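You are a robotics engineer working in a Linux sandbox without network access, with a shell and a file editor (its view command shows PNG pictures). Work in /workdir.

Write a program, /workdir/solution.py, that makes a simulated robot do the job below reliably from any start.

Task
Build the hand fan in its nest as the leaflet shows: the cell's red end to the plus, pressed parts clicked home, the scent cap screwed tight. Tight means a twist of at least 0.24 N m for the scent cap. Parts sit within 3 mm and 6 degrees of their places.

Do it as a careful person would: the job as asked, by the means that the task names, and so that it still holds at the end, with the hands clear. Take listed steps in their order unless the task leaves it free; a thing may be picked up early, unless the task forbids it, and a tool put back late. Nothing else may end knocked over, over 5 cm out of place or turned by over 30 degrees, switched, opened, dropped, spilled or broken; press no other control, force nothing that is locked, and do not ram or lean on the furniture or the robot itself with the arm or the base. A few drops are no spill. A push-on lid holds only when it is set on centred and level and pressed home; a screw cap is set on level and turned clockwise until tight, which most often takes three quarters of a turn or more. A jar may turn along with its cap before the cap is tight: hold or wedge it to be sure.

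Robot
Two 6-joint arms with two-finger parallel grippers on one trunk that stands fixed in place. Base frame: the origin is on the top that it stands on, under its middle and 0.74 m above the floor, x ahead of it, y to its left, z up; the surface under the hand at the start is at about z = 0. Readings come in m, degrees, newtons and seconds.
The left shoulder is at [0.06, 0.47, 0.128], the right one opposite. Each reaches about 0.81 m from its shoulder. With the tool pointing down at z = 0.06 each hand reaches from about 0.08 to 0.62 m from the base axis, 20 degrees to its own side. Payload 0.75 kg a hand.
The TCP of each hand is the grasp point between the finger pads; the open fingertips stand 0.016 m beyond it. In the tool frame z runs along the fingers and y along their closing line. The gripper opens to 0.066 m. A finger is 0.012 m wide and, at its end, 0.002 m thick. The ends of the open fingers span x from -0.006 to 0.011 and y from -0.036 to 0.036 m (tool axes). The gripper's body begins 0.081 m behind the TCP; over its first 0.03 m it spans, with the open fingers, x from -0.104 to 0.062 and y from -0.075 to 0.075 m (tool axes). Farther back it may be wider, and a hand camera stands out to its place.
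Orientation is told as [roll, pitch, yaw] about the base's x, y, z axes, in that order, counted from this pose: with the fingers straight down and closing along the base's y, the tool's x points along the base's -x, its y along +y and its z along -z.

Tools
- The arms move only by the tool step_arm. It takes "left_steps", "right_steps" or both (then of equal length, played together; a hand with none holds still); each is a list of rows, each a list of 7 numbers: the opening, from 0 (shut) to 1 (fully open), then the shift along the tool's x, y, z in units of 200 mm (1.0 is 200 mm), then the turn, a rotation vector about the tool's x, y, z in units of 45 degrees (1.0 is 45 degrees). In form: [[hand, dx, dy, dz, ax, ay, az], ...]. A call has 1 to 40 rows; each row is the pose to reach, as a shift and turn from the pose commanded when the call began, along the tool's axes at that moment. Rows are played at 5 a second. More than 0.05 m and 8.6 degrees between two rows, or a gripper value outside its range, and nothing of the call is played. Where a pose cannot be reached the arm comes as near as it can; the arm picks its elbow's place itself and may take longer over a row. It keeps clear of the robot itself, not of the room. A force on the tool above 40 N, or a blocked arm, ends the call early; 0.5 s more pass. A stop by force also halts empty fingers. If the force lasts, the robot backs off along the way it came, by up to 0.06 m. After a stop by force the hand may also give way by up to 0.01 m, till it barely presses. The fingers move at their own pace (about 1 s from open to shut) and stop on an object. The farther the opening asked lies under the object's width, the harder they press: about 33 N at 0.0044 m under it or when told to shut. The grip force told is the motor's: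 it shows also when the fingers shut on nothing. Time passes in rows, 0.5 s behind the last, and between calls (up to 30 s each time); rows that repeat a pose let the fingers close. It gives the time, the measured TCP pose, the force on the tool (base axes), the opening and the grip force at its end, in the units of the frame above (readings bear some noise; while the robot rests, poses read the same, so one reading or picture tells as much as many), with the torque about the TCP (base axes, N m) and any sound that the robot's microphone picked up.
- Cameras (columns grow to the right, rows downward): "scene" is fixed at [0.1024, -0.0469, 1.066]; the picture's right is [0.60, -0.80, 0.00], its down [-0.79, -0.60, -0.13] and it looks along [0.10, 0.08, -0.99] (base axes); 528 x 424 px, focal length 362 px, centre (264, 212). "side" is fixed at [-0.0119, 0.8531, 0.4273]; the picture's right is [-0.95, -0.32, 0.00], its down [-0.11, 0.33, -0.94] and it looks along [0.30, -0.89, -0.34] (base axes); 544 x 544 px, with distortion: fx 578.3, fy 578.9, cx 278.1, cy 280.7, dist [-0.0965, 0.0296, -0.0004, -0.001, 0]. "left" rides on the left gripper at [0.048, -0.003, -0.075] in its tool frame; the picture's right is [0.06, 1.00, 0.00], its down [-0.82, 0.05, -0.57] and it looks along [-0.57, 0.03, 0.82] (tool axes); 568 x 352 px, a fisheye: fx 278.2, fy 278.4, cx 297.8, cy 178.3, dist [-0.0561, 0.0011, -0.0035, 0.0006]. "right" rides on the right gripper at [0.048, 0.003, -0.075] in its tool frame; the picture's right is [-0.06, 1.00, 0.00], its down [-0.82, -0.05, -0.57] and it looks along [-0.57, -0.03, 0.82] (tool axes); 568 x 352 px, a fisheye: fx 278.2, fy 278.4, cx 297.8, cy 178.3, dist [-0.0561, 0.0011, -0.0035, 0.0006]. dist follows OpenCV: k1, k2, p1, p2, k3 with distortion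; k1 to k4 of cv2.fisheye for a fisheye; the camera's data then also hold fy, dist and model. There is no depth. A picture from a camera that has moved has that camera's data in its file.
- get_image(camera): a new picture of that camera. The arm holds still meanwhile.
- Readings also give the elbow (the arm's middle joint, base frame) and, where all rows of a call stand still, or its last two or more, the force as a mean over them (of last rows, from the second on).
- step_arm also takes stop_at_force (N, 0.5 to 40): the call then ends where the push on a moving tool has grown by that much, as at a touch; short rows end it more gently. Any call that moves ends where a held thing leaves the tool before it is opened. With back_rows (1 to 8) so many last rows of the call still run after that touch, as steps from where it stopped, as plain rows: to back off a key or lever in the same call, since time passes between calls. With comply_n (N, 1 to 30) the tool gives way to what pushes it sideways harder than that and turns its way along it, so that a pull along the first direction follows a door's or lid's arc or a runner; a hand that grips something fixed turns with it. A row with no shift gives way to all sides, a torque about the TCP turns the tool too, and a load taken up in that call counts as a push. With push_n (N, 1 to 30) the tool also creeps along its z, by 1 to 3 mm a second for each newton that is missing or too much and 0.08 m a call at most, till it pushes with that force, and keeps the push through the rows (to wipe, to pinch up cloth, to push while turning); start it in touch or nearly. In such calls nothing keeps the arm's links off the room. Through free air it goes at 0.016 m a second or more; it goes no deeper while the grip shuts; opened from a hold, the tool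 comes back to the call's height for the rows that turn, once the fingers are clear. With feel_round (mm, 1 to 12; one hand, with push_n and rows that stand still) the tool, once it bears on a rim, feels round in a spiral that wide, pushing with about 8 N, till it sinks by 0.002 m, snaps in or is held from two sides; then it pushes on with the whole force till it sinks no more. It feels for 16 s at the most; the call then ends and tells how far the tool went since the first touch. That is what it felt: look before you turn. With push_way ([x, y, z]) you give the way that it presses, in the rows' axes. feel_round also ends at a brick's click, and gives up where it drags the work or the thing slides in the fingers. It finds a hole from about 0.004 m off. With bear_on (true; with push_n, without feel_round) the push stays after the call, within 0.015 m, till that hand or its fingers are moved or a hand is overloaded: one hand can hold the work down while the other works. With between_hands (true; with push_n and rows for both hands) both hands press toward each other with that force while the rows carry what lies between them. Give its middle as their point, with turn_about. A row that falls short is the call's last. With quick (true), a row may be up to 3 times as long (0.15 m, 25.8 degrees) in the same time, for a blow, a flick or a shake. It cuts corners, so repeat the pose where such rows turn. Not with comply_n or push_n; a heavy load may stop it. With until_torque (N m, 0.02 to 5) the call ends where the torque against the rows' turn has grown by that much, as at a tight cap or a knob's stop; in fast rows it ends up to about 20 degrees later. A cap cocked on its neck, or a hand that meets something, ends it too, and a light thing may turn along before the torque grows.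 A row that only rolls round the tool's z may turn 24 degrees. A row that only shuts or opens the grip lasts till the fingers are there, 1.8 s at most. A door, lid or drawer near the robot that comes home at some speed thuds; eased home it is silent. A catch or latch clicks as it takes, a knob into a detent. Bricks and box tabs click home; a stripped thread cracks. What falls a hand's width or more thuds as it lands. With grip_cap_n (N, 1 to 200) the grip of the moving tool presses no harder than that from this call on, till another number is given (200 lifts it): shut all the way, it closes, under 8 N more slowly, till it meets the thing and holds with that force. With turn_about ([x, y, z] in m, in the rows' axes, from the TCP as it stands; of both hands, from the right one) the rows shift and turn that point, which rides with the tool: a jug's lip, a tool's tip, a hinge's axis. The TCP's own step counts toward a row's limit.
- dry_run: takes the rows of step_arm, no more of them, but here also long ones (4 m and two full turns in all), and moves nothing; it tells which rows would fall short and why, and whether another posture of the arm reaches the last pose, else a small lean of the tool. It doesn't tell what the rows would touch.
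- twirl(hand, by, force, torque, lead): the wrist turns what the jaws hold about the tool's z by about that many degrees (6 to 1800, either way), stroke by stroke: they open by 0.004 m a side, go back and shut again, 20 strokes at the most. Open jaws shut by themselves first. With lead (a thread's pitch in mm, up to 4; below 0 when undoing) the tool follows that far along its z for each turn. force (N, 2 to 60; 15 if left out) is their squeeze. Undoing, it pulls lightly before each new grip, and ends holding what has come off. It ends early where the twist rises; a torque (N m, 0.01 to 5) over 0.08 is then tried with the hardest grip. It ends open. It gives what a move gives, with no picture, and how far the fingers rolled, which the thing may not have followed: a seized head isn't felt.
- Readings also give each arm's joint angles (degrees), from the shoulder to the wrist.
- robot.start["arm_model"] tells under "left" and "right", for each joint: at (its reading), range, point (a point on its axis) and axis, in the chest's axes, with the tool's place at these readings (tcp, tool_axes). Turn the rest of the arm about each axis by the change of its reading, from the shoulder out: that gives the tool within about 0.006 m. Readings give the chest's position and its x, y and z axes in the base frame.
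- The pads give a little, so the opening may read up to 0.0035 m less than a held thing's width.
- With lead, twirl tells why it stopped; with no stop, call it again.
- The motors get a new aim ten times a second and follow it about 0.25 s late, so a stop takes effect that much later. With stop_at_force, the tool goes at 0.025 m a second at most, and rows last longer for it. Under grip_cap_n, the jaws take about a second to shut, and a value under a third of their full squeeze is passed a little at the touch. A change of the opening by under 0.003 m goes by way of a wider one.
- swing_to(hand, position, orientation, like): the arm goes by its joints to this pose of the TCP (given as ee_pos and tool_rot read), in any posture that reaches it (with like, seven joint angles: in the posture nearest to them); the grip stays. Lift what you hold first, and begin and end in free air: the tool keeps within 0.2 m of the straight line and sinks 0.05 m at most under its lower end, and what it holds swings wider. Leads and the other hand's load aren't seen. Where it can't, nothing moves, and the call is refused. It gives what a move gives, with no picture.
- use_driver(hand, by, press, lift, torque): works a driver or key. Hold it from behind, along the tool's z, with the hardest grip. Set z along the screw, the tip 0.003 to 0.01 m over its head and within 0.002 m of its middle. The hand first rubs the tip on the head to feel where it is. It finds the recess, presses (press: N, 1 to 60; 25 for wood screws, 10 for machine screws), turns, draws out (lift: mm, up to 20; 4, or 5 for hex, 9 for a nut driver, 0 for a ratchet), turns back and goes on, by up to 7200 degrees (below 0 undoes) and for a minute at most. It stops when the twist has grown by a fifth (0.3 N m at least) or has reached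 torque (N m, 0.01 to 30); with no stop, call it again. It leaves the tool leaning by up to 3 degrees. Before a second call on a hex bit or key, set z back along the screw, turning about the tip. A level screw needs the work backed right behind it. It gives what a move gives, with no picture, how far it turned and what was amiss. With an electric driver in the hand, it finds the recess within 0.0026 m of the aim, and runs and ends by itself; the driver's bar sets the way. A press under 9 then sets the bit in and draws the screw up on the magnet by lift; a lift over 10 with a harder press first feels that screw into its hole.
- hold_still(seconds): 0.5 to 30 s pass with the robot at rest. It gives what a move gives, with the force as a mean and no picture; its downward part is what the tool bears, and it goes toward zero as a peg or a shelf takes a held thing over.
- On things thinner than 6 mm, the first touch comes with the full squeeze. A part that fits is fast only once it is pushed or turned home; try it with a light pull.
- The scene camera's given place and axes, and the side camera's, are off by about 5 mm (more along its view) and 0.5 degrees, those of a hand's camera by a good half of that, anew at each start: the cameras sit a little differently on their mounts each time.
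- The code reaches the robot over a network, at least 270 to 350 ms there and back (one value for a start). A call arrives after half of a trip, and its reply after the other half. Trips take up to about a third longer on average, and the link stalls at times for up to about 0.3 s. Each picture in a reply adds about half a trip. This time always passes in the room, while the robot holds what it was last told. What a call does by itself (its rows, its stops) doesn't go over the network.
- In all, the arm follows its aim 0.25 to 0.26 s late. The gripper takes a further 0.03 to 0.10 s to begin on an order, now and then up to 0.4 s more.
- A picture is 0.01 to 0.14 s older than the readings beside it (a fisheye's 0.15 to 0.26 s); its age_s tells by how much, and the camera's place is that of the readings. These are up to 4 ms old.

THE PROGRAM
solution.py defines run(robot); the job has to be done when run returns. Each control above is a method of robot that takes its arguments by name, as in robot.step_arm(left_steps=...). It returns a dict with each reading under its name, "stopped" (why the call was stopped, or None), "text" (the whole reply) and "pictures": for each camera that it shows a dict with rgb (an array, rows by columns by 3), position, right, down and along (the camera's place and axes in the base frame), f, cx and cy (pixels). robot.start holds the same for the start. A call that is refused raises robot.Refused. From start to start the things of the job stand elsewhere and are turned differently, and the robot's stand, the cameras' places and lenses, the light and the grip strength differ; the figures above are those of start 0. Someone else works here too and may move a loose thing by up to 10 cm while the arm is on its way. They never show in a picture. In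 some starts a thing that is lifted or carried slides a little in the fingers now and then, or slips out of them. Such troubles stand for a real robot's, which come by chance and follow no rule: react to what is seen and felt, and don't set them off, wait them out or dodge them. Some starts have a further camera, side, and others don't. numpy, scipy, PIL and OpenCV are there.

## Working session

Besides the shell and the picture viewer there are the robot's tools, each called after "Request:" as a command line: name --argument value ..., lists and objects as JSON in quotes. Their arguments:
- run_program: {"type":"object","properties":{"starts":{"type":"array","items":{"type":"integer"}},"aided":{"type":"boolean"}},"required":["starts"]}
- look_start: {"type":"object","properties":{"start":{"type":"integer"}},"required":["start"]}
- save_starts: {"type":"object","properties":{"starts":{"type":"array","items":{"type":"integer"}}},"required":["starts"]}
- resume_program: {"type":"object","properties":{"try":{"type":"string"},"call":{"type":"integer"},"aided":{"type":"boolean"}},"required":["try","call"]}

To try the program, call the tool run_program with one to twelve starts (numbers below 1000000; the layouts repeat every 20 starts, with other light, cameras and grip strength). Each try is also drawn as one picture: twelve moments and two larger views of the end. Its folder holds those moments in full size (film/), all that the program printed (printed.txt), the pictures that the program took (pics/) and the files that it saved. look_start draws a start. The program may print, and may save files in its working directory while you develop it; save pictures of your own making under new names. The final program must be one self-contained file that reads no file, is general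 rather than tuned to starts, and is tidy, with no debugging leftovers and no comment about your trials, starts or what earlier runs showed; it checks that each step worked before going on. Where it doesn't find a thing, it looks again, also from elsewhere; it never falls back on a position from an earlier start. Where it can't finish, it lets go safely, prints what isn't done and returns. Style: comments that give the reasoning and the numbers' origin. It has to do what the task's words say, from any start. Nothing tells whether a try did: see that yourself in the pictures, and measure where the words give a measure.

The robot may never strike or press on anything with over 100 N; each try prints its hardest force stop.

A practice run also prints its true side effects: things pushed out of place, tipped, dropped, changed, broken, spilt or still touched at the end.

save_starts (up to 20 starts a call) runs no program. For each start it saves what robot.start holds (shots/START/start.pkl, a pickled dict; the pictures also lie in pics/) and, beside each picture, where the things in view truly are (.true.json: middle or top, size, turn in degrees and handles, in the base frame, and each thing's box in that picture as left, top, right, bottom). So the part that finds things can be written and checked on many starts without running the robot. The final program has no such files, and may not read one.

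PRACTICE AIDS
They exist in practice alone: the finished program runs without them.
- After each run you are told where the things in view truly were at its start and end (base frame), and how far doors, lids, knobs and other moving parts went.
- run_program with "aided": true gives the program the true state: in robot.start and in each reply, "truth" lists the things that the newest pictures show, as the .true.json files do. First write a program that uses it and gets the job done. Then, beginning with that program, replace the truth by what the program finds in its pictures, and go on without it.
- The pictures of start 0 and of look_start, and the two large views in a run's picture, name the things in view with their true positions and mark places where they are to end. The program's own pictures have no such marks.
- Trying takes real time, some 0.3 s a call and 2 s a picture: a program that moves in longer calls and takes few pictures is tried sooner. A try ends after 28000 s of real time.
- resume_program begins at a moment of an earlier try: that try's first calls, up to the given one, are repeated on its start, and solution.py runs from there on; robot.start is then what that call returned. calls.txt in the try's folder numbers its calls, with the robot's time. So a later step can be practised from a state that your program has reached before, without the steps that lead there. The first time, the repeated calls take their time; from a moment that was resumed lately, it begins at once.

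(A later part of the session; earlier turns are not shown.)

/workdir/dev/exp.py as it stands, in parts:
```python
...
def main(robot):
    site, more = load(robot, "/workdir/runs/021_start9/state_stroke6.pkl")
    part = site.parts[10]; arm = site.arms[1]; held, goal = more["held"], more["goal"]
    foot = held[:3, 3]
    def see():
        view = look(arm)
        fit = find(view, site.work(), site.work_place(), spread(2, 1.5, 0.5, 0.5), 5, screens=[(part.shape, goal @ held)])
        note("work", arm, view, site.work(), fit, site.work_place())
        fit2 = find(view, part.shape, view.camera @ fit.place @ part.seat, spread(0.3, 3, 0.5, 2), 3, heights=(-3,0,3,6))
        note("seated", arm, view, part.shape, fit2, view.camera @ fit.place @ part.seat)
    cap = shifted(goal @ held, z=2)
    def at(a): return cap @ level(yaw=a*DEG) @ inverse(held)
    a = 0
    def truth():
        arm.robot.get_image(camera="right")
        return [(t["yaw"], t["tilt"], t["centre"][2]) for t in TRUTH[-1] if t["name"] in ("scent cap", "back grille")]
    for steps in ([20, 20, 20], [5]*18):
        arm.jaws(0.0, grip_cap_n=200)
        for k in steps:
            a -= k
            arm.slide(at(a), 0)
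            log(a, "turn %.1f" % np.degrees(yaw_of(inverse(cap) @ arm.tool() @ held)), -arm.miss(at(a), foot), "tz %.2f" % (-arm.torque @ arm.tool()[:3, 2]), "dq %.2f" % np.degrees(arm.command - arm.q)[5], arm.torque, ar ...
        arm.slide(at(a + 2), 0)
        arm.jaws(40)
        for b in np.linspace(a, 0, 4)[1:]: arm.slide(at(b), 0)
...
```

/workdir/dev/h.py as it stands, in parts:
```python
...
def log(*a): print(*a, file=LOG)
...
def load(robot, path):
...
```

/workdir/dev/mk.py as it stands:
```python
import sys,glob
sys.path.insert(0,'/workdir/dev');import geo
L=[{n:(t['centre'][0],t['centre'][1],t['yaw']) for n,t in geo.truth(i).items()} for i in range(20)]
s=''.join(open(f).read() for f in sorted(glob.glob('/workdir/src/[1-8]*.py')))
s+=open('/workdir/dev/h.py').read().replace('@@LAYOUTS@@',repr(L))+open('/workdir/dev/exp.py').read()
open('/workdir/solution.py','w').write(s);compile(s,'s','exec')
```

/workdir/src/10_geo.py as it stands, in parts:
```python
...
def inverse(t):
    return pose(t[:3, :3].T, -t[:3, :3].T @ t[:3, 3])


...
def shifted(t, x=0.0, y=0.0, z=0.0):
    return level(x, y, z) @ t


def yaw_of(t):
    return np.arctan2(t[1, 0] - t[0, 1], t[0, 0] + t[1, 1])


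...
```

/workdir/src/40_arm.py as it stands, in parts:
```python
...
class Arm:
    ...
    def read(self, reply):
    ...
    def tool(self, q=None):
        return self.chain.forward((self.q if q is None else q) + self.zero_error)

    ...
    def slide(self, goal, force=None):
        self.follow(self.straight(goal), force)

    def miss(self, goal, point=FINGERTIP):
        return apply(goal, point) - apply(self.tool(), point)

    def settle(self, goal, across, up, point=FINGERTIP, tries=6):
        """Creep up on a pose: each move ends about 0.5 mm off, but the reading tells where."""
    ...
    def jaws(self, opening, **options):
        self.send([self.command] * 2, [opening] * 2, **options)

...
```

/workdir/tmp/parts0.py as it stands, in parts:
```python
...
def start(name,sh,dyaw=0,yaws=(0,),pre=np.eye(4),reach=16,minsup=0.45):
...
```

```bash
cd /workdir && cut -c1-1500 runs/022_start9/notes.txt | grep -v "r work"
```

```text
-20 turn -19.4 [-0.54 -0.42 -0.88] tz 0.15 dq 0.48 [-0.11  0.08  0.16] [ 6.4 11.8 -0.7] w 28.9 [] [(109.0, 0, 0.053), (-26.0, 0, 0.07)]
-40 turn -40.0 [-0.78 -0.58 -0.84] tz 0.12 dq 0.01 [-0.09 -0.02  0.14] [ 7.2 11.2 -0.1] w 28.9 [] [(109.0, 0, 0.053), (-46.0, 0, 0.07)]
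-60 turn -59.6 [-0.82 -0.49 -0.86] tz 0.14 dq 0.27 [-0.1   0.04  0.16] [ 5.7  8.3 -1.3] w 28.9 [] [(109.0, 0, 0.053), (-66.0, 0, 0.07)]
[(109.0, 0, 0.053), (-64.0, 0, 0.07)]
== checkpoint near call 746
-5 turn -4.8 [ 0.28 -0.29 -0.4 ] tz 0.13 dq 0.25 [ 0.02 -0.03  0.13] [ 6.5 11.1  0.2] w 28.3 [] [(109.0, 0, 0.053), (-69.0, 0, 0.07)]
-10 turn -9.6 [ 0.1  -0.3  -0.41] tz 0.10 dq 0.32 [-0.03  0.05  0.1 ] [ 7.4 11.4  0.4] w 28.3 [] [(109.0, 0, 0.053), (-74.0, 0, 0.07)]
-15 turn -14.8 [-0.2  -0.3  -0.28] tz 0.11 dq 0.18 [ 0.13 -0.15  0.11] [ 1.9  4.1 -2.3] w 28.3 [] [(109.0, 0, 0.053), (-79.0, 0, 0.07)]
-20 turn -19.6 [-0.1  -0.13 -0.47] tz 0.20 dq 0.42 [-0.14  0.02  0.22] [ 6.9 10.5 -0.4] w 28.3 [] [(109.0, 0, 0.053), (-84.0, 0, 0.07)]
-25 turn -24.4 [-0.32 -0.44 -0.37] tz 0.26 dq 0.55 [-0.1   0.06  0.27] [ 6.4 11.  -0.4] w 28.3 [] [(108.0, 0, 0.053), (-89.0, 0, 0.07)]
-30 turn -29.3 [-0.41 -0.7  -0.37] tz 0.21 dq 0.70 [-0.13  0.07  0.23] [ 5.6 11.5 -0.7] w 28.3 [] [(107.0, 0, 0.053), (-94.0, 0, 0.07)]
-35 turn -34.2 [-0.48 -0.63 -0.47] tz 0.30 dq 0.62 [-0.12  0.1   0.32] [ 6.7 10.6  0.1] w 28.3 [] [(104.0, 0, 0.053), (-99.0, 0, 0.07)]
-40 turn -39.3 [-0.42 -0.72 -0.37] tz 0.31 dq 0.63 [-0.19  0.04  0.34] [ 7.6 10.2  0. ] w 28.3 [] [(101.0, 0, 0.053), (-104.0, 0, 0.07)]
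-45 turn -44.2 [-0.28 -0.82 -0.58] tz 0.32 dq 0.63 [-0.14  0.07  0.34] [ 7.7 10.6  0.8] w 28.3 [] [(98.0, 0, 0.053), (-109.0, 0, 0.07)]
-50 turn -49.4 [-0.26 -0.95 -0.48] tz 0.30 dq 0.55 [-0.01 -0.03  0.3 ] [ 6.7  8.2 -0.2] w 28.3 [] [(94.0, 0, 0.053), (-114.0, 0, 0.07)]
-55 turn -54.3 [-0.23 -0.99 -0.6 ] tz 0.35 dq 0.49 [-0.12  0.1   0.37] [7.6 9.6 0.5] w 28.3 [] [(91.0, 0, 0.053), (-119.0, 0, 0.07)]
-60 turn -59.1 [-0.33 -0.98 -0.69] tz 0.31 dq 0.86 [-0.13  0.06  0.33] [6.7 9.8 0.3] w 28.3 [] [(87.0, 0, 0.053), (-123.0, 0, 0.07)]
-65 turn -64.1 [-0.16 -1.11 -0.4 ] tz 0.32 dq 0.89 [-0.17  0.07  0.35] [ 6.6  9.4 -0.1] w 28.3 [] [(83.0, 0, 0.053), (-128.0, 1, 0.07)]
-70 turn -69.2 [-0.1  -1.08 -0.51] tz 0.31 dq 0.73 [-0.11  0.12  0.34] [ 7.2  9.  -0.3] w 28.3 [] [(79.0, 0, 0.053), (-134.0, 0, 0.07)]
-75 turn -74.0 [-0.11 -1.25 -0.73] tz 0.34 dq 0.93 [-0.17  0.05  0.37] [ 6.9 10.4 -0.2] w 28.3 [] [(75.0, 0, 0.053), (-138.0, 1, 0.07)]
-80 turn -79.3 [-0.08 -1.32 -0.73] tz 0.34 dq 0.60 [-0.04  0.12  0.36] [ 6.7  9.1 -0.7] w 28.3 [] [(71.0, 0, 0.053), (-144.0, 0, 0.07)]
-85 turn -84.1 [-0.15 -1.79 -0.34] tz 0.32 dq 0.99 [-0.14  0.17  0.36] [ 6.5  8.8 -0.7] w 28.3 [] [(68.0, 1, 0.053), (-148.0, 1, 0.07)]
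-90 turn -89.1 [-0.24 -1.74 -0.27] tz 0.30 dq 0.89 [-0.05  0.15  0.32] [ 7.3  8.9 -0.4] w 28.3 [] [(64.0, 1, 0.053), (-153.0, 1, 0.07)]
[(64.0, 0, 0.053), (-152.0, 0, 0.07)]
[{'name': 'front shell', 'centre': [0.247, -0.06, 0.027], 'size': [0.07, 0.175, 0.034], 'yaw': -90.0, 'tilt': 0, 'foot_top_z': [0.01, 0.044]}, {'name': 'five-blade impeller', 'centre': [0.299, -0.06, 0.042], 'size': [0.057, 0.057, 0.016], 'yaw': -163.0, 'tilt': 0, 'foot_top_z': [0.034, 0.05]}, {'name': 'handle cover', 'centre': [0.21, -0.06, 0.045], 'size': [0.042, 0.102, 0.019], 'yaw': -90.0, 'tilt': 0, 'foot_top_z': [0.035, 0.054]}, {'name': 'speed wheel', 'centre': [0.243, -0.06, 0.061], 'size': [0.018, 0.018, 0.011], 'yaw': 173.0, 'tilt': 0, 'foot_top_z': [0.055, 0.066]}, {'name': 'back grille', 'centre': [0.299, -0.06, 0.053], 'size': [0.07, 0.07, 0.029], 'yaw': 64.0, 'tilt': 0, 'foot_top_z': [0.038, 0.067]}, {'name': 'scent cap', 'centre': [0.299, -0.06, 0.07], 'size': [0.03, 0.03, 0.013], 'yaw': -152.0, 'tilt': 0, 'foot_top_z': [0.063, 0.076]}, {'name': 'short cell rest', 'centre': [0.22, -0.175, 0.004], 'size': [0.042, 0.04, 0.008], 'yaw': 0.0, 'tilt': 0, 'foot_top_z': [0.0, 0.008]}, {'name': 'hand fan leaflet', 'centre': [0.489, -0.06, 0.133], 'size': [0.42, 0.193, 0.265], 'yaw': -90.0, 'tilt': 0, 'foot_top_z': [0.0, 0.265]}, {'name': 'three-blade propeller', 'centre': [0.284, -0.469, 0.01], 'size': [0.109, 0.104, 0.02], 'yaw': -70.0, 'tilt': 0, 'foot_top_z': [0.0, 0.02]}]
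taken
  v1 r seated sup 0.88 n 78 [-0.15 -0.28  1.78  0.16 -0.06  0.  ] [0.15 0.12 0.45 0.47 0.47 2.  ]
```

```bash
cd /workdir && python3 - <<'E'
s=open('dev/exp.py').read()
s=s.replace("021_start9/state_stroke6","022_start9/state_near")
a=s.index("    for steps in (")
s=s[:a]+'''    for F in (4, 8, 12):
        arm.jaws(0.0, grip_cap_n=200)
        for k in [20] + [8]*6:
            a -= k
            arm.slide(at(a), F)
            log(F, a, "turn %.1f" % np.degrees(yaw_of(inverse(cap) @ arm.tool() @ held)), -arm.miss(at(a), foot), "tz %.2f" % (-arm.torque @ arm.tool()[:3, 2]), arm.force, "w %.1f" % arm.width, arm.heard, truth())
        arm.slide(at(a + 2), 0)
        arm.jaws(40)
        for b in np.linspace(a, 0, 4)[1:]: arm.slide(at(b), 0)
        a = 0
        arm.settle(at(a), 0.7, 0.7, foot)
        log(truth())
    arm.jaws(40); arm.slide(shifted(arm.tool(), z=30), 0); see()
'''
open('dev/exp.py','w').write(s)
E
python3 dev/mk.py
```

```text
(no output)
```

Request:
resume_program --try "022_start9" --call 746 --aided true

```text
start 9: the program ran to its end; ended at 1049 s after 82 calls; force stops 0; side effects: none; picture: runs/023_start9/film.png
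truly, at the start (base frame, m): front shell middle [0.147, 0.288, 0.017], turned -159.0 degrees; power key middle [0.172, 0.159, 0.006], turned 163.0 degrees; speed board middle [0.425, 0.206, 0.014], turned 32.0 degrees; scent pad middle [0.128, -0.226, 0.005], turned 64.0 degrees; motor middle [0.331, 0.216, 0.014], turned -30.0 degrees; five-blade impeller middle [0.189, 0.045, 0.008], turned -148.0 degrees; short cell middle [0.24, -0.129, 0.009], turned 74.0 degrees; handle cover middle [0.33, -0.175, 0.01], turned -93.0 degrees; speed wheel middle [0.132, -0.057, 0.006], turned 111.0 degrees; back grille middle [0.312, -0.291, 0.015], turned 87.0 degrees; scent cap middle [0.169, -0.358, 0.007], turned -110.0 degrees; hand fan leaflet middle [0.489, -0.06, 0.133], turned -90.0 degrees; short cell rest middle [0.22, -0.175, 0.004], turned 0.0 degrees; three-blade propeller middle [0.284, -0.469, 0.01], turned -70.0 degrees
truly, at the end (base frame, m): front shell middle [0.247, -0.06, 0.027], turned -90.0 degrees; five-blade impeller middle [0.3, -0.06, 0.042], turned -164.0 degrees; handle cover middle [0.211, -0.06, 0.045], turned -91.0 degrees; speed wheel middle [0.244, -0.06, 0.061], turned 172.0 degrees; back grille middle [0.3, -0.061, 0.053], turned 4.0 degrees; scent cap middle [0.3, -0.061, 0.07], turned 145.0 degrees; hand fan leaflet middle [0.489, -0.06, 0.133], turned -90.0 degrees; short cell rest middle [0.22, -0.175, 0.004], turned 0.0 degrees; three-blade propeller middle [0.284, -0.469, 0.01], turned -70.0 degrees
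```

```bash
cd /workdir && cut -c1-200 runs/023_start9/notes.txt | grep -v "r work"
```

```text
4 -20 turn -19.6 [-0.24 -0.23 -0.55] tz 0.18 [6.1 9.5 3.3] w 28.5 [] [(109.0, 0, 0.053), (-84.0, 0, 0.07)]
4 -28 turn -27.5 [-0.2  -0.29 -0.36] tz 0.27 [5.6 9.5 3.5] w 28.5 [] [(108.0, 0, 0.053), (-92.0, 0, 0.07)]
4 -36 turn -35.2 [-0.23 -0.66 -0.55] tz 0.26 [7.  9.9 2.9] w 28.5 [] [(104.0, 0, 0.053), (-100.0, 0, 0.07)]
4 -44 turn -43.2 [-0.08 -0.54 -0.59] tz 0.32 [ 6.8 10.2  4.4] w 28.5 [] [(100.0, 0, 0.053), (-108.0, 0, 0.07)]
4 -52 turn -51.0 [-0.46 -0.7  -0.87] tz 0.33 [7.  8.7 3.5] w 28.5 [] [(95.0, 0, 0.053), (-115.0, 0, 0.07)]
4 -60 turn -59.1 [-0.46 -0.74 -0.88] tz 0.35 [6.3 8.1 2.3] w 28.5 [] [(90.0, 0, 0.053), (-124.0, 0, 0.07)]
4 -68 turn -67.3 [-0.3  -0.98 -0.79] tz 0.34 [4.4 7.4 1.5] w 28.5 [] [(85.0, 0, 0.053), (-131.0, 0, 0.07)]
[(85.0, 0, 0.053), (-130.0, 0, 0.07)]
8 -20 turn -18.8 [-1.29 -0.89 -1.17] tz 0.33 [4.9 8.4 6.8] w 28.5 [] [(77.0, 0, 0.053), (-142.0, 0, 0.07)]
8 -28 turn -26.9 [-1.18 -0.67 -1.36] tz 0.40 [4.8 7.  8.2] w 28.6 [] [(70.0, 0, 0.053), (-148.0, 0, 0.07)]
8 -36 turn -35.2 [-1.2  -0.8  -1.66] tz 0.39 [5.  7.7 7.8] w 28.8 [] [(64.0, 0, 0.053), (-154.0, 0, 0.07)]
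8 -44 turn -42.9 [-1.41 -0.65 -1.97] tz 0.36 [5.3 7.2 7.2] w 28.8 [] [(59.0, 0, 0.053), (-160.0, 0, 0.07)]
8 -52 turn -51.1 [-1.69 -0.35 -1.85] tz 0.37 [4.1 8.2 4.6] w 28.9 [] [(53.0, 0, 0.053), (-165.0, 0, 0.07)]
8 -60 turn -58.9 [-2.2  -0.15 -2.34] tz 0.30 [5.9 7.7 5.9] w 28.9 [] [(48.0, 0, 0.053), (-171.0, 0, 0.07)]
8 -68 turn -67.2 [-2.59  0.44 -2.38] tz 0.36 [2.5 6.8 4.3] w 28.9 [] [(42.0, 0, 0.053), (-177.0, 0, 0.07)]
[(43.0, 0, 0.053), (-175.0, 0, 0.07)]
12 -20 turn -19.1 [-1.4  -0.14 -2.16] tz 0.32 [ 5.1  6.9 10.8] w 29.2 [] [(35.0, 0, 0.053), (176.0, 0, 0.07)]
12 -28 turn -27.5 [-1.79  0.15 -2.63] tz 0.31 [ 4.4  6.5 10.9] w 29.1 [] [(30.0, 0, 0.053), (172.0, 0, 0.07)]
12 -36 turn -35.4 [-2.54 -0.37 -3.11] tz 0.31 [2.7 3.7 8.4] w 28.6 [] [(26.0, 0, 0.053), (168.0, 0, 0.07)]
12 -44 turn -42.9 [-2.72 -0.09 -3.23] tz 0.39 [ 4.4  5.9 10.4] w 28.6 [] [(21.0, 0, 0.053), (162.0, 0, 0.07)]
12 -52 turn -50.8 [-3.36 -0.24 -3.62] tz 0.42 [4.5 8.3 8.5] w 28.6 [] [(15.0, 0, 0.053), (156.0, 0, 0.07)]
12 -60 turn -58.9 [-3.4   0.08 -3.82] tz 0.39 [4.2 9.  8.5] w 28.7 [] [(9.0, 0, 0.053), (150.0, 0, 0.07)]
12 -68 turn -67.3 [-3.49  0.55 -3.97] tz 0.35 [3.8 8.6 6.7] w 28.8 [] [(3.0, 0, 0.053), (144.0, 0, 0.07)]
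[(4.0, 0, 0.053), (145.0, 0, 0.07)]
  v1 r seated sup 0.90 n 78 [-0.71 -0.56  2.62 -0.21  0.16 -0.  ] [0.15 0.12 0.42 0.47 0.47 2.  ]
```

```bash
cd /workdir && python3 - <<'E'
import cv2,numpy as np,pickle
a=cv2.imread('shots/0/pics/000_side.png')
o=cv2.resize((255*(a/255.)**0.6).astype(np.uint8),None,fx=2,fy=2,interpolation=cv2.INTER_CUBIC)
cv2.imwrite('tmp/a.png',o[:800])
s=pickle.load(open('shots/0/start.pkl','rb'));print(s['arm_model']['left'])
E
```

```text
{'at': [51.16, 12.65, 0.0, 75.29, 0.11, 93.29, 50.75], 'range': [[-175.0, 175.0], [-104.0, 70.0], [0.0, 0.0], [2.0, 178.0], [-175.0, 175.0], [-105.0, 126.0], [-175.0, 175.0]], 'point': [[0.06, 0.47, -0.048], [0.06, 0.47, 0.0], [0.06, 0.47, 0.0], [0.1377, 0.3736, 0.2797], [0.263, 0.2179, 0.2869], [0.3257, 0.14, 0.2905], [0.3241, 0.1417, 0.1858]], 'axis': [[0.0, 0.0, -1.0], [0.7789, 0.6272, 0.0], [0.0, 0.0, 0.0], [0.7789, 0.6272, 0.0], [-0.6268, 0.7784, -0.0359], [0.7789, 0.6271, -0.002], [0.0151, -0.0156, 0.9998]], 'slides': [False, False, False, False, False, False, False], 'tcp': [0.3228, 0.1432, 0.0908], 'tool_axes': [[-0.9999, 0.0062, 0.0144], [0.0065, 0.9999, 0.0155], [-0.0143, 0.0155, -0.9998]]}
```

View /workdir/tmp/a.png

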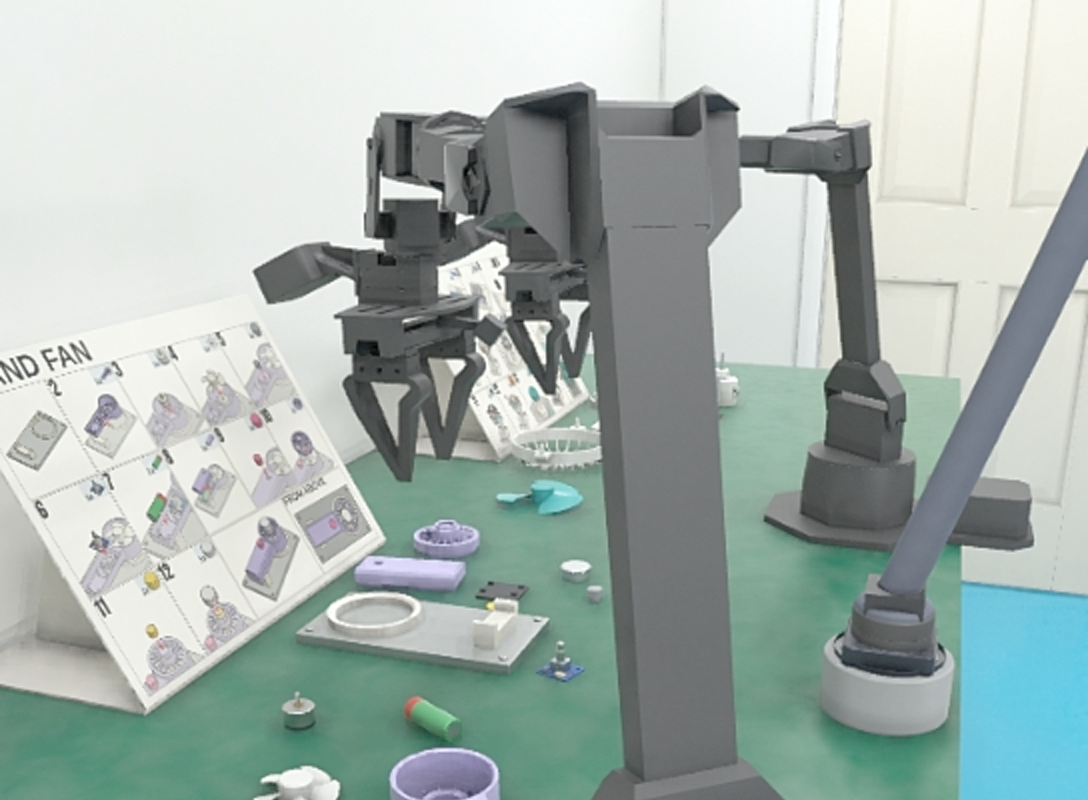

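```bash
cd /workdir; ls; wc -l src/*.py dev/*.py; cat src/10_geo.py src/20_shape.py
```

```text
dev
pics
runs
shots
solution.py
src
start0
tmp
   91 src/10_geo.py
  140 src/20_shape.py
  116 src/25_parts.py
   46 src/27_catalogue.py
  150 src/30_vision.py
  261 src/40_arm.py
   85 src/50_hand.py
  150 src/60_site.py
  210 src/70_handling.py
   15 dev/arm0.py
  131 dev/edge.py
   62 dev/exp.py
   42 dev/exp_board.py
   29 dev/exp_steps.py
   77 dev/geo.py
   74 dev/h.py
   90 dev/lib.py
    6 dev/mk.py
 1775 total
import itertools

import cv2
import numpy as np
from scipy.optimize import least_squares
from scipy.spatial.transform import Rotation

DEG = np.pi / 180
DOWN = np.diag([-1.0, 1.0, -1.0])  # the tool's axes at orientation [0, 0, 0]


# --------------------------------------------------------------------------------------
# Rigid motions. A pose is a 4 x 4 matrix, a twist is [shift, rotation vector].
# --------------------------------------------------------------------------------------

def pose(rotation=np.eye(3), place=(0, 0, 0)):
    result = np.eye(4)
    result[:3, :3] = rotation
    result[:3, 3] = place
    return result


def inverse(t):
    return pose(t[:3, :3].T, -t[:3, :3].T @ t[:3, 3])


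def rotation_of(vector):
    return cv2.Rodrigues(np.asarray(vector, float))[0]


def vector_of(rotation):
    return Rotation.from_matrix(rotation).as_rotvec()


def from_twist(twist):
    return pose(rotation_of(twist[3:]), twist[:3])


def to_twist(t):
    return np.r_[t[:3, 3], vector_of(t[:3, :3])]


def apply(t, points):
    return np.asarray(points, float) @ t[:3, :3].T + t[:3, 3]


def level(x=0.0, y=0.0, z=0.0, yaw=0.0):
    return pose(rotation_of([0, 0, yaw]), [x, y, z])


def shifted(t, x=0.0, y=0.0, z=0.0):
    return level(x, y, z) @ t


def yaw_of(t):
    return np.arctan2(t[1, 0] - t[0, 1], t[0, 0] + t[1, 1])


def tilt_of(t):
    return np.arccos(np.clip(t[2, 2], -1, 1))


def wrapped(angle):
    return (angle + np.pi) % (2 * np.pi) - np.pi


def pointing(yaw, lean):
    """Tool rotation with the closing line level and the fingers leaning toward `yaw`."""
    return rotation_of([0, 0, yaw]) @ rotation_of([0, -lean, 0]) @ DOWN


def adjoint(t):
    """Matrix that carries a small twist from the frame t into t's parent frame."""
    rotation = t[:3, :3]
    lever = np.cross(t[:3, 3], rotation.T).T
    return np.block([[rotation, lever], [np.zeros((3, 3)), rotation]])


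def spread(across, up, tilt, yaw):
    """Covariance of a pose in its own frame, from deviations in mm and degrees."""
    return np.diag(np.array([across, across, up, tilt * DEG, tilt * DEG, yaw * DEG]) ** 2)


def nearest_rotation(matrix):
    u, _, vt = np.linalg.svd(np.asarray(matrix, float))
    return u @ vt


def unit(vectors):
    return vectors / (np.linalg.norm(vectors, axis=-1, keepdims=True) + 1e-12)


# --------------------------------------------------------------------------------------
# Shapes: the edges by which a thing is measured, and the solids that hide edges and
# that the hand must keep clear of.
# --------------------------------------------------------------------------------------

BRIM = 2  # sign of a top face's edge: brighter than the wall under it, where that is seen


class Shape:
    """Edges carry a sign: +1 where the face on their left is the brighter, 0 if unknown."""

    def __init__(self):
        self.edges = np.zeros((0, 7))  # point, direction, sign
        self.drums = []                # (frame, radius, z0, z1): outlines depend on the view
        self.solids = []               # (frame, kind, sizes)
        self.box_of = (0,)             # number of solids, and their bounds

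    def curve(self, points, sign=0):
        points = np.asarray(points, float)
        middles = (points[1:] + points[:-1]) / 2
        rows = np.c_[middles, unit(np.diff(points, axis=0)), np.full(len(middles), sign)]
        self.edges = np.vstack([self.edges, rows])
        return self

    def line(self, a, b, sign=0, step=2.0):
        count = int(np.linalg.norm(np.subtract(b, a)) / step + 1.37)
        return self.curve(np.linspace(a, b, count + 1), sign)

    def oblong(self, x0, x1, y0, y1, z, sign=0, step=2.0):
        corners = [(x0, y0, z), (x1, y0, z), (x1, y1, z), (x0, y1, z)]
        for a, b in zip(corners, corners[1:] + corners[:1]):
            self.line(a, b, sign, step)
        return self

    def ring(self, radius, z, sign=0, at=(0, 0), step=2.0, arc=(0, 360)):
        count = max(8, int(radius * (arc[1] - arc[0]) * DEG / step + 0.37))
        angles = (arc[0] + (arc[1] - arc[0]) * (np.arange(count) + 0.5) / count) * DEG
        c, s, zero = np.cos(angles), np.sin(angles), np.zeros(count)
        rows = np.c_[at[0] + radius * c, at[1] + radius * s, zero + z, -s, c, zero, zero + sign]
        self.edges = np.vstack([self.edges, rows])
        return self

    def box(self, x0, x1, y0, y1, z0, z1):
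        low, high = np.minimum((x0, y0, z0), (x1, y1, z1)), np.maximum((x0, y0, z0), (x1, y1, z1))
        self.solids.append((np.eye(4), "box", (low, high)))
        return self

    def tube(self, inner, outer, z0, z1, at=(0, 0), outline=False):
        self.solids.append((level(*at), "tube", (inner, outer, z0, z1)))
        if outline:
            self.drums.append((level(*at), outer, z0, z1))
        return self

    def lattice(self, outer, z0, z1):
        """Blades or spokes: they take up room but hide little."""
        self.solids.append((np.eye(4), "lattice", (0, outer, z0, z1)))
        return self

    def add(self, other, place=np.eye(4), edges=True):
        if edges:
            e = other.edges
            moved = np.c_[apply(place, e[:, :3]), e[:, 3:6] @ place[:3, :3].T, e[:, 6]]
            self.edges = np.vstack([self.edges, moved])
            self.drums += [(place @ frame, *rest) for frame, *rest in other.drums]
        self.solids += [(place @ frame, *rest) for frame, *rest in other.solids]
        return self

    def edges_from(self, eye):
        """All edges, with the two outlines of each drum as they appear from `eye`."""
        rows = [self.edges.copy()]
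        sign, view = rows[0][:, 6], eye - self.edges[:, :3]
        wall_seen = sign * (view[:, 0] * self.edges[:, 4] - view[:, 1] * self.edges[:, 3]) > 0
        sign[:] = np.where(np.abs(sign) == BRIM, np.sign(sign) * wall_seen, sign)
        for frame, radius, z0, z1 in self.drums:
            x, y, _ = apply(inverse(frame), eye)
            half = np.arccos(min(1.0, radius / max(np.hypot(x, y), 1e-6)))
            count = int((z1 - z0) / 1.5 + 1.37)
            heights = z0 + (z1 - z0) * (np.arange(count) + 0.5) / count
            for angle in np.arctan2(y, x) + np.array([half, -half]):
                points = np.c_[np.tile(radius * np.array([np.cos(angle), np.sin(angle)]),
                                       (count, 1)), heights]
                rows.append(np.c_[apply(frame, points), np.tile(frame[:3, 2], (count, 1)),
                                  np.zeros(count)])
        return np.vstack(rows)

    def hides(self, points, eye):
        """Which points lie behind a solid. Solids are shrunk so as not to hide their own edges."""
        hidden, skin = np.zeros(len(points), bool), 0.25
        for frame, kind, sizes in self.solids:
            if kind == "lattice":
                continue
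            back = inverse(frame)
            start = apply(back, points)
            way = apply(back, eye) - start
            way[np.abs(way) < 1e-9] = 1e-9
            if kind == "box":
                a, b = (sizes[0] + skin - start) / way, (sizes[1] - skin - start) / way
                enter, leave = np.minimum(a, b).max(1), np.maximum(a, b).min(1)
                hidden |= np.maximum(enter, 0) < np.minimum(leave, 1)
                continue
            inner, outer, z0, z1 = sizes
            a, b = (z0 + skin - start[:, 2]) / way[:, 2], (z1 - skin - start[:, 2]) / way[:, 2]
            speed = (way[:, :2] ** 2).sum(1)
            nearest = -(start[:, :2] * way[:, :2]).sum(1) / speed
            miss = ((start[:, :2] + nearest[:, None] * way[:, :2]) ** 2).sum(1)
            chord = np.sqrt(np.maximum((outer - skin) ** 2 - miss, 0) / speed)
            enter = np.maximum.reduce([np.minimum(a, b), nearest - chord, 0 * a])
            leave = np.minimum.reduce([np.maximum(a, b), nearest + chord, 0 * a + 1])
            bore = np.sqrt(np.maximum((inner + skin * (inner > 0)) ** 2 - miss, 0) / speed)
            hidden |= (enter < leave) & ((enter < nearest - bore) | (leave > nearest + bore))
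        return hidden

    def bounds(self):
        """Opposite corners of a box around all solids."""
        if self.box_of[0] != len(self.solids):
            corners = []
            for frame, kind, sizes in self.solids:
                low, high = sizes if kind == "box" else ((-sizes[1], -sizes[1], sizes[2]),
                                                         (sizes[1], sizes[1], sizes[3]))
                corners += list(apply(frame, list(itertools.product(*zip(low, high)))))
            self.box_of = len(self.solids), np.min(corners, 0), np.max(corners, 0)
        return self.box_of[1:]

    def distance(self, points):
        """Distance from each point to the nearest solid; below 0 inside one."""
        least = np.full(len(points), np.inf)
        for frame, kind, sizes in self.solids:
            p = apply(inverse(frame), points)
            if kind == "box":
                out = np.maximum(sizes[0] - p, p - sizes[1])
            else:
                inner, outer, z0, z1 = sizes
                r = np.hypot(p[:, 0], p[:, 1])
                out = np.c_[np.maximum(r - outer, inner - r if inner else -np.inf),
                            np.maximum(z0 - p[:, 2], p[:, 2] - z1)]
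            least = np.minimum(least, np.linalg.norm(np.maximum(out, 0), axis=1)
                               + np.minimum(out.max(1), 0))
        return least
```

```bash
cd /workdir; cat src/25_parts.py src/27_catalogue.py
```

```text
# The sizes below were measured in close-ups of the parts from several sides. Each part's
# origin is on the table under it; the shell's and the nest's is the middle of the head,
# with the handle along -x.

def nest_shape():
    s = Shape().oblong(-150.8, 52.2, -52.2, 52.2, 8.6, step=4).box(-150.8, 52.2, -52.2, 52.2, 0, 8.6)
    s.ring(42.3, 17.3, step=3).ring(35.2, 17.3, step=3).tube(35.2, 42.3, 8.6, 17.3)
    s.box(-128.7, -108.4, -22, 22, 8.6, 23)
    for side in (1, -1):
        s.line((-128.7, side * 28.2, 32.2), (-108.4, side * 28.2, 32.2))
        s.box(-128.7, -108.4, side * 22, side * 28.2, 8.6, 32.2)
    for x in (-128.7, -108.4):
        s.line((x, -20, 23), (x, 20, 23))
    return s


def shell_shape():
    s = Shape().ring(35.1, 34, BRIM, arc=(-140, 140)).ring(31.95, 34, -1).ring(35.1, 1.4, step=3)
    s.tube(31.95, 35.1, 0, 34, outline=True).tube(0, 32, 0, 4)
    s.ring(16.65, 13, 1).ring(11.9, 13, -1).tube(12.3, 16.6, 4, 13)            # motor seat
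    s.line((-37.5, 21, 34), (-37.5, -21, 34), 1).box(-37.5, -32, -21, 21, 14, 34)  # neck
    s.line((-140, 21, 30.2), (-140, -21, 30.2), BRIM)
    s.line((-137.7, 18.8, 30.2), (-137.7, -18.8, 30.2), -1)
    s.box(-140, -137.7, -21, 21, 17, 30.2).box(-140, -37.5, -19, 19, 14, 16.8)
    for side in (1, -1):
        s.line((-40, side * 21.1, 30.2), (-140, side * 21.1, 30.2), side * BRIM)
        s.line((-40, side * 18.8, 30.2), (-137.7, side * 18.8, 30.2), -side)
        s.line((-40, side * 21.1, 17.9), (-140, side * 21.1, 17.9), step=4)
        s.box(-140, -37.5, side * 18.8, side * 21.1, 17.9, 30.2)
        s.tube(0, 2.8, 17, 25, at=(-47, side * 11)).tube(0, 1.5, 25, 31, at=(-47, side * 11))
        for x in (-126, -90):                                                  # cell cradles
            s.oblong(x, x + 4.2, *sorted((side * 9.65, side * 12.15)), 27.1, 1)
            s.box(x, x + 4.2, side * 9.65, side * 12.15, 17, 27.1)
    s.ring(8.55, 17.9, 1, at=(-56, 0)).ring(5.05, 17.9, -1, at=(-56, 0))        # key hole
    s.oblong(-70, -66.9, -13, 13, 25.05, 1).box(-70, -66.9, -13, 13, 17, 25)    # board rib
    for x0, x1 in ((-133.8, -132), (-80.9, -78.05)):                           # contacts
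        s.oblong(x0, x1, -5.1, 5.1, 29.6).box(x0, x1, -5.1, 5.1, 17, 29.6)
    return s


def motor_shape():
    """Its bare side mirrors the bench, so only the dark foot and the top make edges."""
    s = Shape().ring(12, 15.4, BRIM, step=1.2).ring(12, 1, -1).tube(0, 12, 0, 15.4)
    s.ring(3.65, 16.6, step=1.2).tube(0, 3.65, 15.4, 16.6)
    return s.tube(0, 1.45, 16.6, 26.6, outline=True).ring(1.45, 26.6, 1)


def impeller_shape():
    s = Shape().ring(11.7, 15.6, BRIM, step=1.5).tube(0, 11.7, 0, 15.6).lattice(28.7, 2, 9.3)
    t = np.linspace(0, 1, 9)[:, None]
    parabola = np.hstack([(1 - t) * (1 - 2 * t), 4 * t * (1 - t), t * (2 * t - 1)])
    # A blade's high edge, tip and low edge, each through three (radius, degrees, z) points.
    outline = ([(13, -1.1, 9.4), (19.4, 1.9, 9.3), (25.85, 12.5, 9.5)],
               [(25.85, 12.5, 9.5), (28.7, -15.6, 7.2), (26.15, -43.7, 2.5)],
               [(26.15, -43.7, 2.5), (19.6, -47.5, 2.5), (13, -49.6, 2.4)])
    for blade, points in itertools.product(range(5), outline):
        radius, angle, z = (parabola @ points).T
        angle = (angle + 72 * blade) * DEG
        s.curve(np.c_[radius * np.cos(angle), radius * np.sin(angle), z - 0.4], -1)
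    return s


def key_shape():
    s = Shape().ring(7.5, 12, step=1).ring(7.5, 5.4, step=1).ring(4.7, 0, step=1)
    return s.tube(0, 7.5, 5.4, 12, outline=True).tube(0, 4.7, 0, 5.4, outline=True)


def board_shape():
    s = Shape().oblong(-14, 14, -15, 15, 1.65, BRIM, 1.5).oblong(-14, 14, -15, 15, 0, -1, 1.5)
    s.box(-14, 14, -15, 15, 0, 1.65)
    for y in (-11, 11):                                                        # pin holes
        s.oblong(7.2, 10.8, y - 1.8, y + 1.8, 1.65, -BRIM, 1.2)
    for sides, top, sign in (((-6.35, 6.35, -6.35, 6.35), 10.75, 1),           # pot
                             ((-13.2, -8.2, -12, -3), 4.55, 1),                # plug
                             ((-12.85, -8.4, 3.8, 12.45), 3, 0)):              # chip
        s.oblong(*sides, top, sign, 1.3).box(*sides, 1.65, top)
    s.tube(0, 3.75, 10.75, 19.4, outline=True).tube(0, 2.7, 19.4, 26.1, outline=True)
    return s.ring(2.7, 26.1, 1, step=1.2)


def cell_shape():
    """The red end points along +x."""
    s = Shape().tube(0, 9.05, -24.7, 23.8, outline=True)
    for z in (-24.7, 15.8, 23.8):
        s.ring(9.05, z, step=1.2)
    return Shape().add(s, pose(rotation_of([0, 90 * DEG, 0]), [0, 0, 9]))


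def cover_shape():
    s = Shape().oblong(-51, 51, -21, 21, 5.6, step=3).box(-51, 51, -21, 21, 5.6, 15.75)
    s.box(-49.9, 49.1, -18, 18, 15.75, 19.6).box(-48, 48, -18.5, 18.5, 0, 5.6)
    s.oblong(28.55, 37.35, -4.4, 4.4, 19.6, -BRIM, 1)
    for side, end in ((1, 49.1), (-1, -49.9)):
        s.line((51, side * 21, 15.75), (-51, side * 21, 15.75), side * BRIM, 3)
        s.line((end, -14, 19.6), (end, 14, 19.6), side * BRIM)
        s.line((side * 51, -18, 17.8), (side * 51, 18, 17.8), side * BRIM)
    return s


def grille_shape():
    s = Shape().ring(35.1, 16.1, BRIM).ring(30.05, 16.1, -1).ring(35.1, 6.1)
    s.tube(30.05, 35.1, 6.1, 16.1, outline=True).tube(29, 31.5, 0, 6.1).lattice(30, 12, 16)
    s.ring(15.1, 24.6, 1).tube(0, 15.1, 14, 24.6, outline=True)
    return s.ring(11.55, 29.15, 1).ring(9.55, 29.15, -1).tube(9.55, 11.55, 24.6, 29.15)


def disc_shape(radius, low, high):
    """Both rims are rounded off; `low` and `high` are where the straight side ends."""
    s = Shape().ring(radius, high, BRIM, step=1.2).ring(radius, low, step=1.5)
    return s.tube(0, radius, 0, high, outline=True)


def cap_shape():
    """Like the motor's, its side is a mirror."""
    return Shape().ring(14.95, 12.2, BRIM, step=1.2).tube(0, 14.95, 0, 12.2)


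class Part:
    """A part of the fan: how it looks, where it is held, and where it goes."""

    def __init__(self, name, shape, seat, entry, grip, width, grip_yaws=None, looks=0):
        self.name, self.shape = name, shape
        self.seat = level(seat[0], 0, seat[1])  # its pose in the shell's frame when it is home
        self.entry = entry                      # how far above the seat it first can touch
        self.grip = np.array([grip[0], 0, grip[1]])  # where the fingertips go
        self.width = width
        self.round = grip_yaws is None          # it may be held and seated at any turn
        self.grip_yaws = np.radians(range(0, 360, 20) if self.round else grip_yaws)
        self.looks = looks                      # turns in a circle that look alike; 0 for any
        self.place = None                       # where it lies on the bench
        self.fitted = False
        edges = shape.edges_from(np.array([1e3, 0, 0]))[:, :3]
        self.points = edges[::len(edges) // 80 + 1]
        self.top = edges[:, 2].max()
        self.radius = np.hypot(edges[:, 0], edges[:, 1]).max()

    def yaws(self, step):
        """The turns to try when looking for it."""
        return np.radians(np.arange(0, 360 / self.looks, step) if self.looks else [0])

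    def grasp(self, yaw, lean):
        """The tool's pose in the part's frame. A leaning fingertip's corner dips by 5 mm sin."""
        rotation = pointing(yaw, lean)
        return pose(rotation, self.grip + (0, 0, 5 * abs(np.sin(lean))) - rotation @ FINGERTIP)


def parts_of_the_fan():
    """In the leaflet's order."""
    return [
        Part("front shell", shell_shape(), (0, 0), 10, (-52, 20), 42, (0, 180), 1),
        Part("motor", motor_shape(), (0, 6.4), 7, (0, 10), 24),
        Part("five-blade impeller", impeller_shape(), (0, 24.5), 10, (0, 10), 23.4, looks=5),
        Part("power key", key_shape(), (-56, 12), 7, (0, 9), 15),
        Part("speed board", board_shape(), (-56, 25), 6, (0, 5), 12.7, (0, 90, 180, 270), 1),
        Part("short cell", cell_shape(), (-106, 19), 10, (0, 7), 18, (0, 180), 1),
        Part("handle cover", cover_shape(), (-89, 24.6), 9, (0, 8), 42, (0, 180), 1),
        Part("speed wheel", disc_shape(9.05, 0.8, 10.5), (-56, 44.5), 7, (0, 4), 18),
        Part("back grille", grille_shape(), (0, 28), 6, (0, 18), 30),
        Part("scent pad", disc_shape(8.5, 0.75, 9.25), (0, 52.5), 5, (0, 5.5), 17),
        Part("scent cap", cap_shape(), (0, 52.6), 9, (0, 5), 30),
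    ]
```

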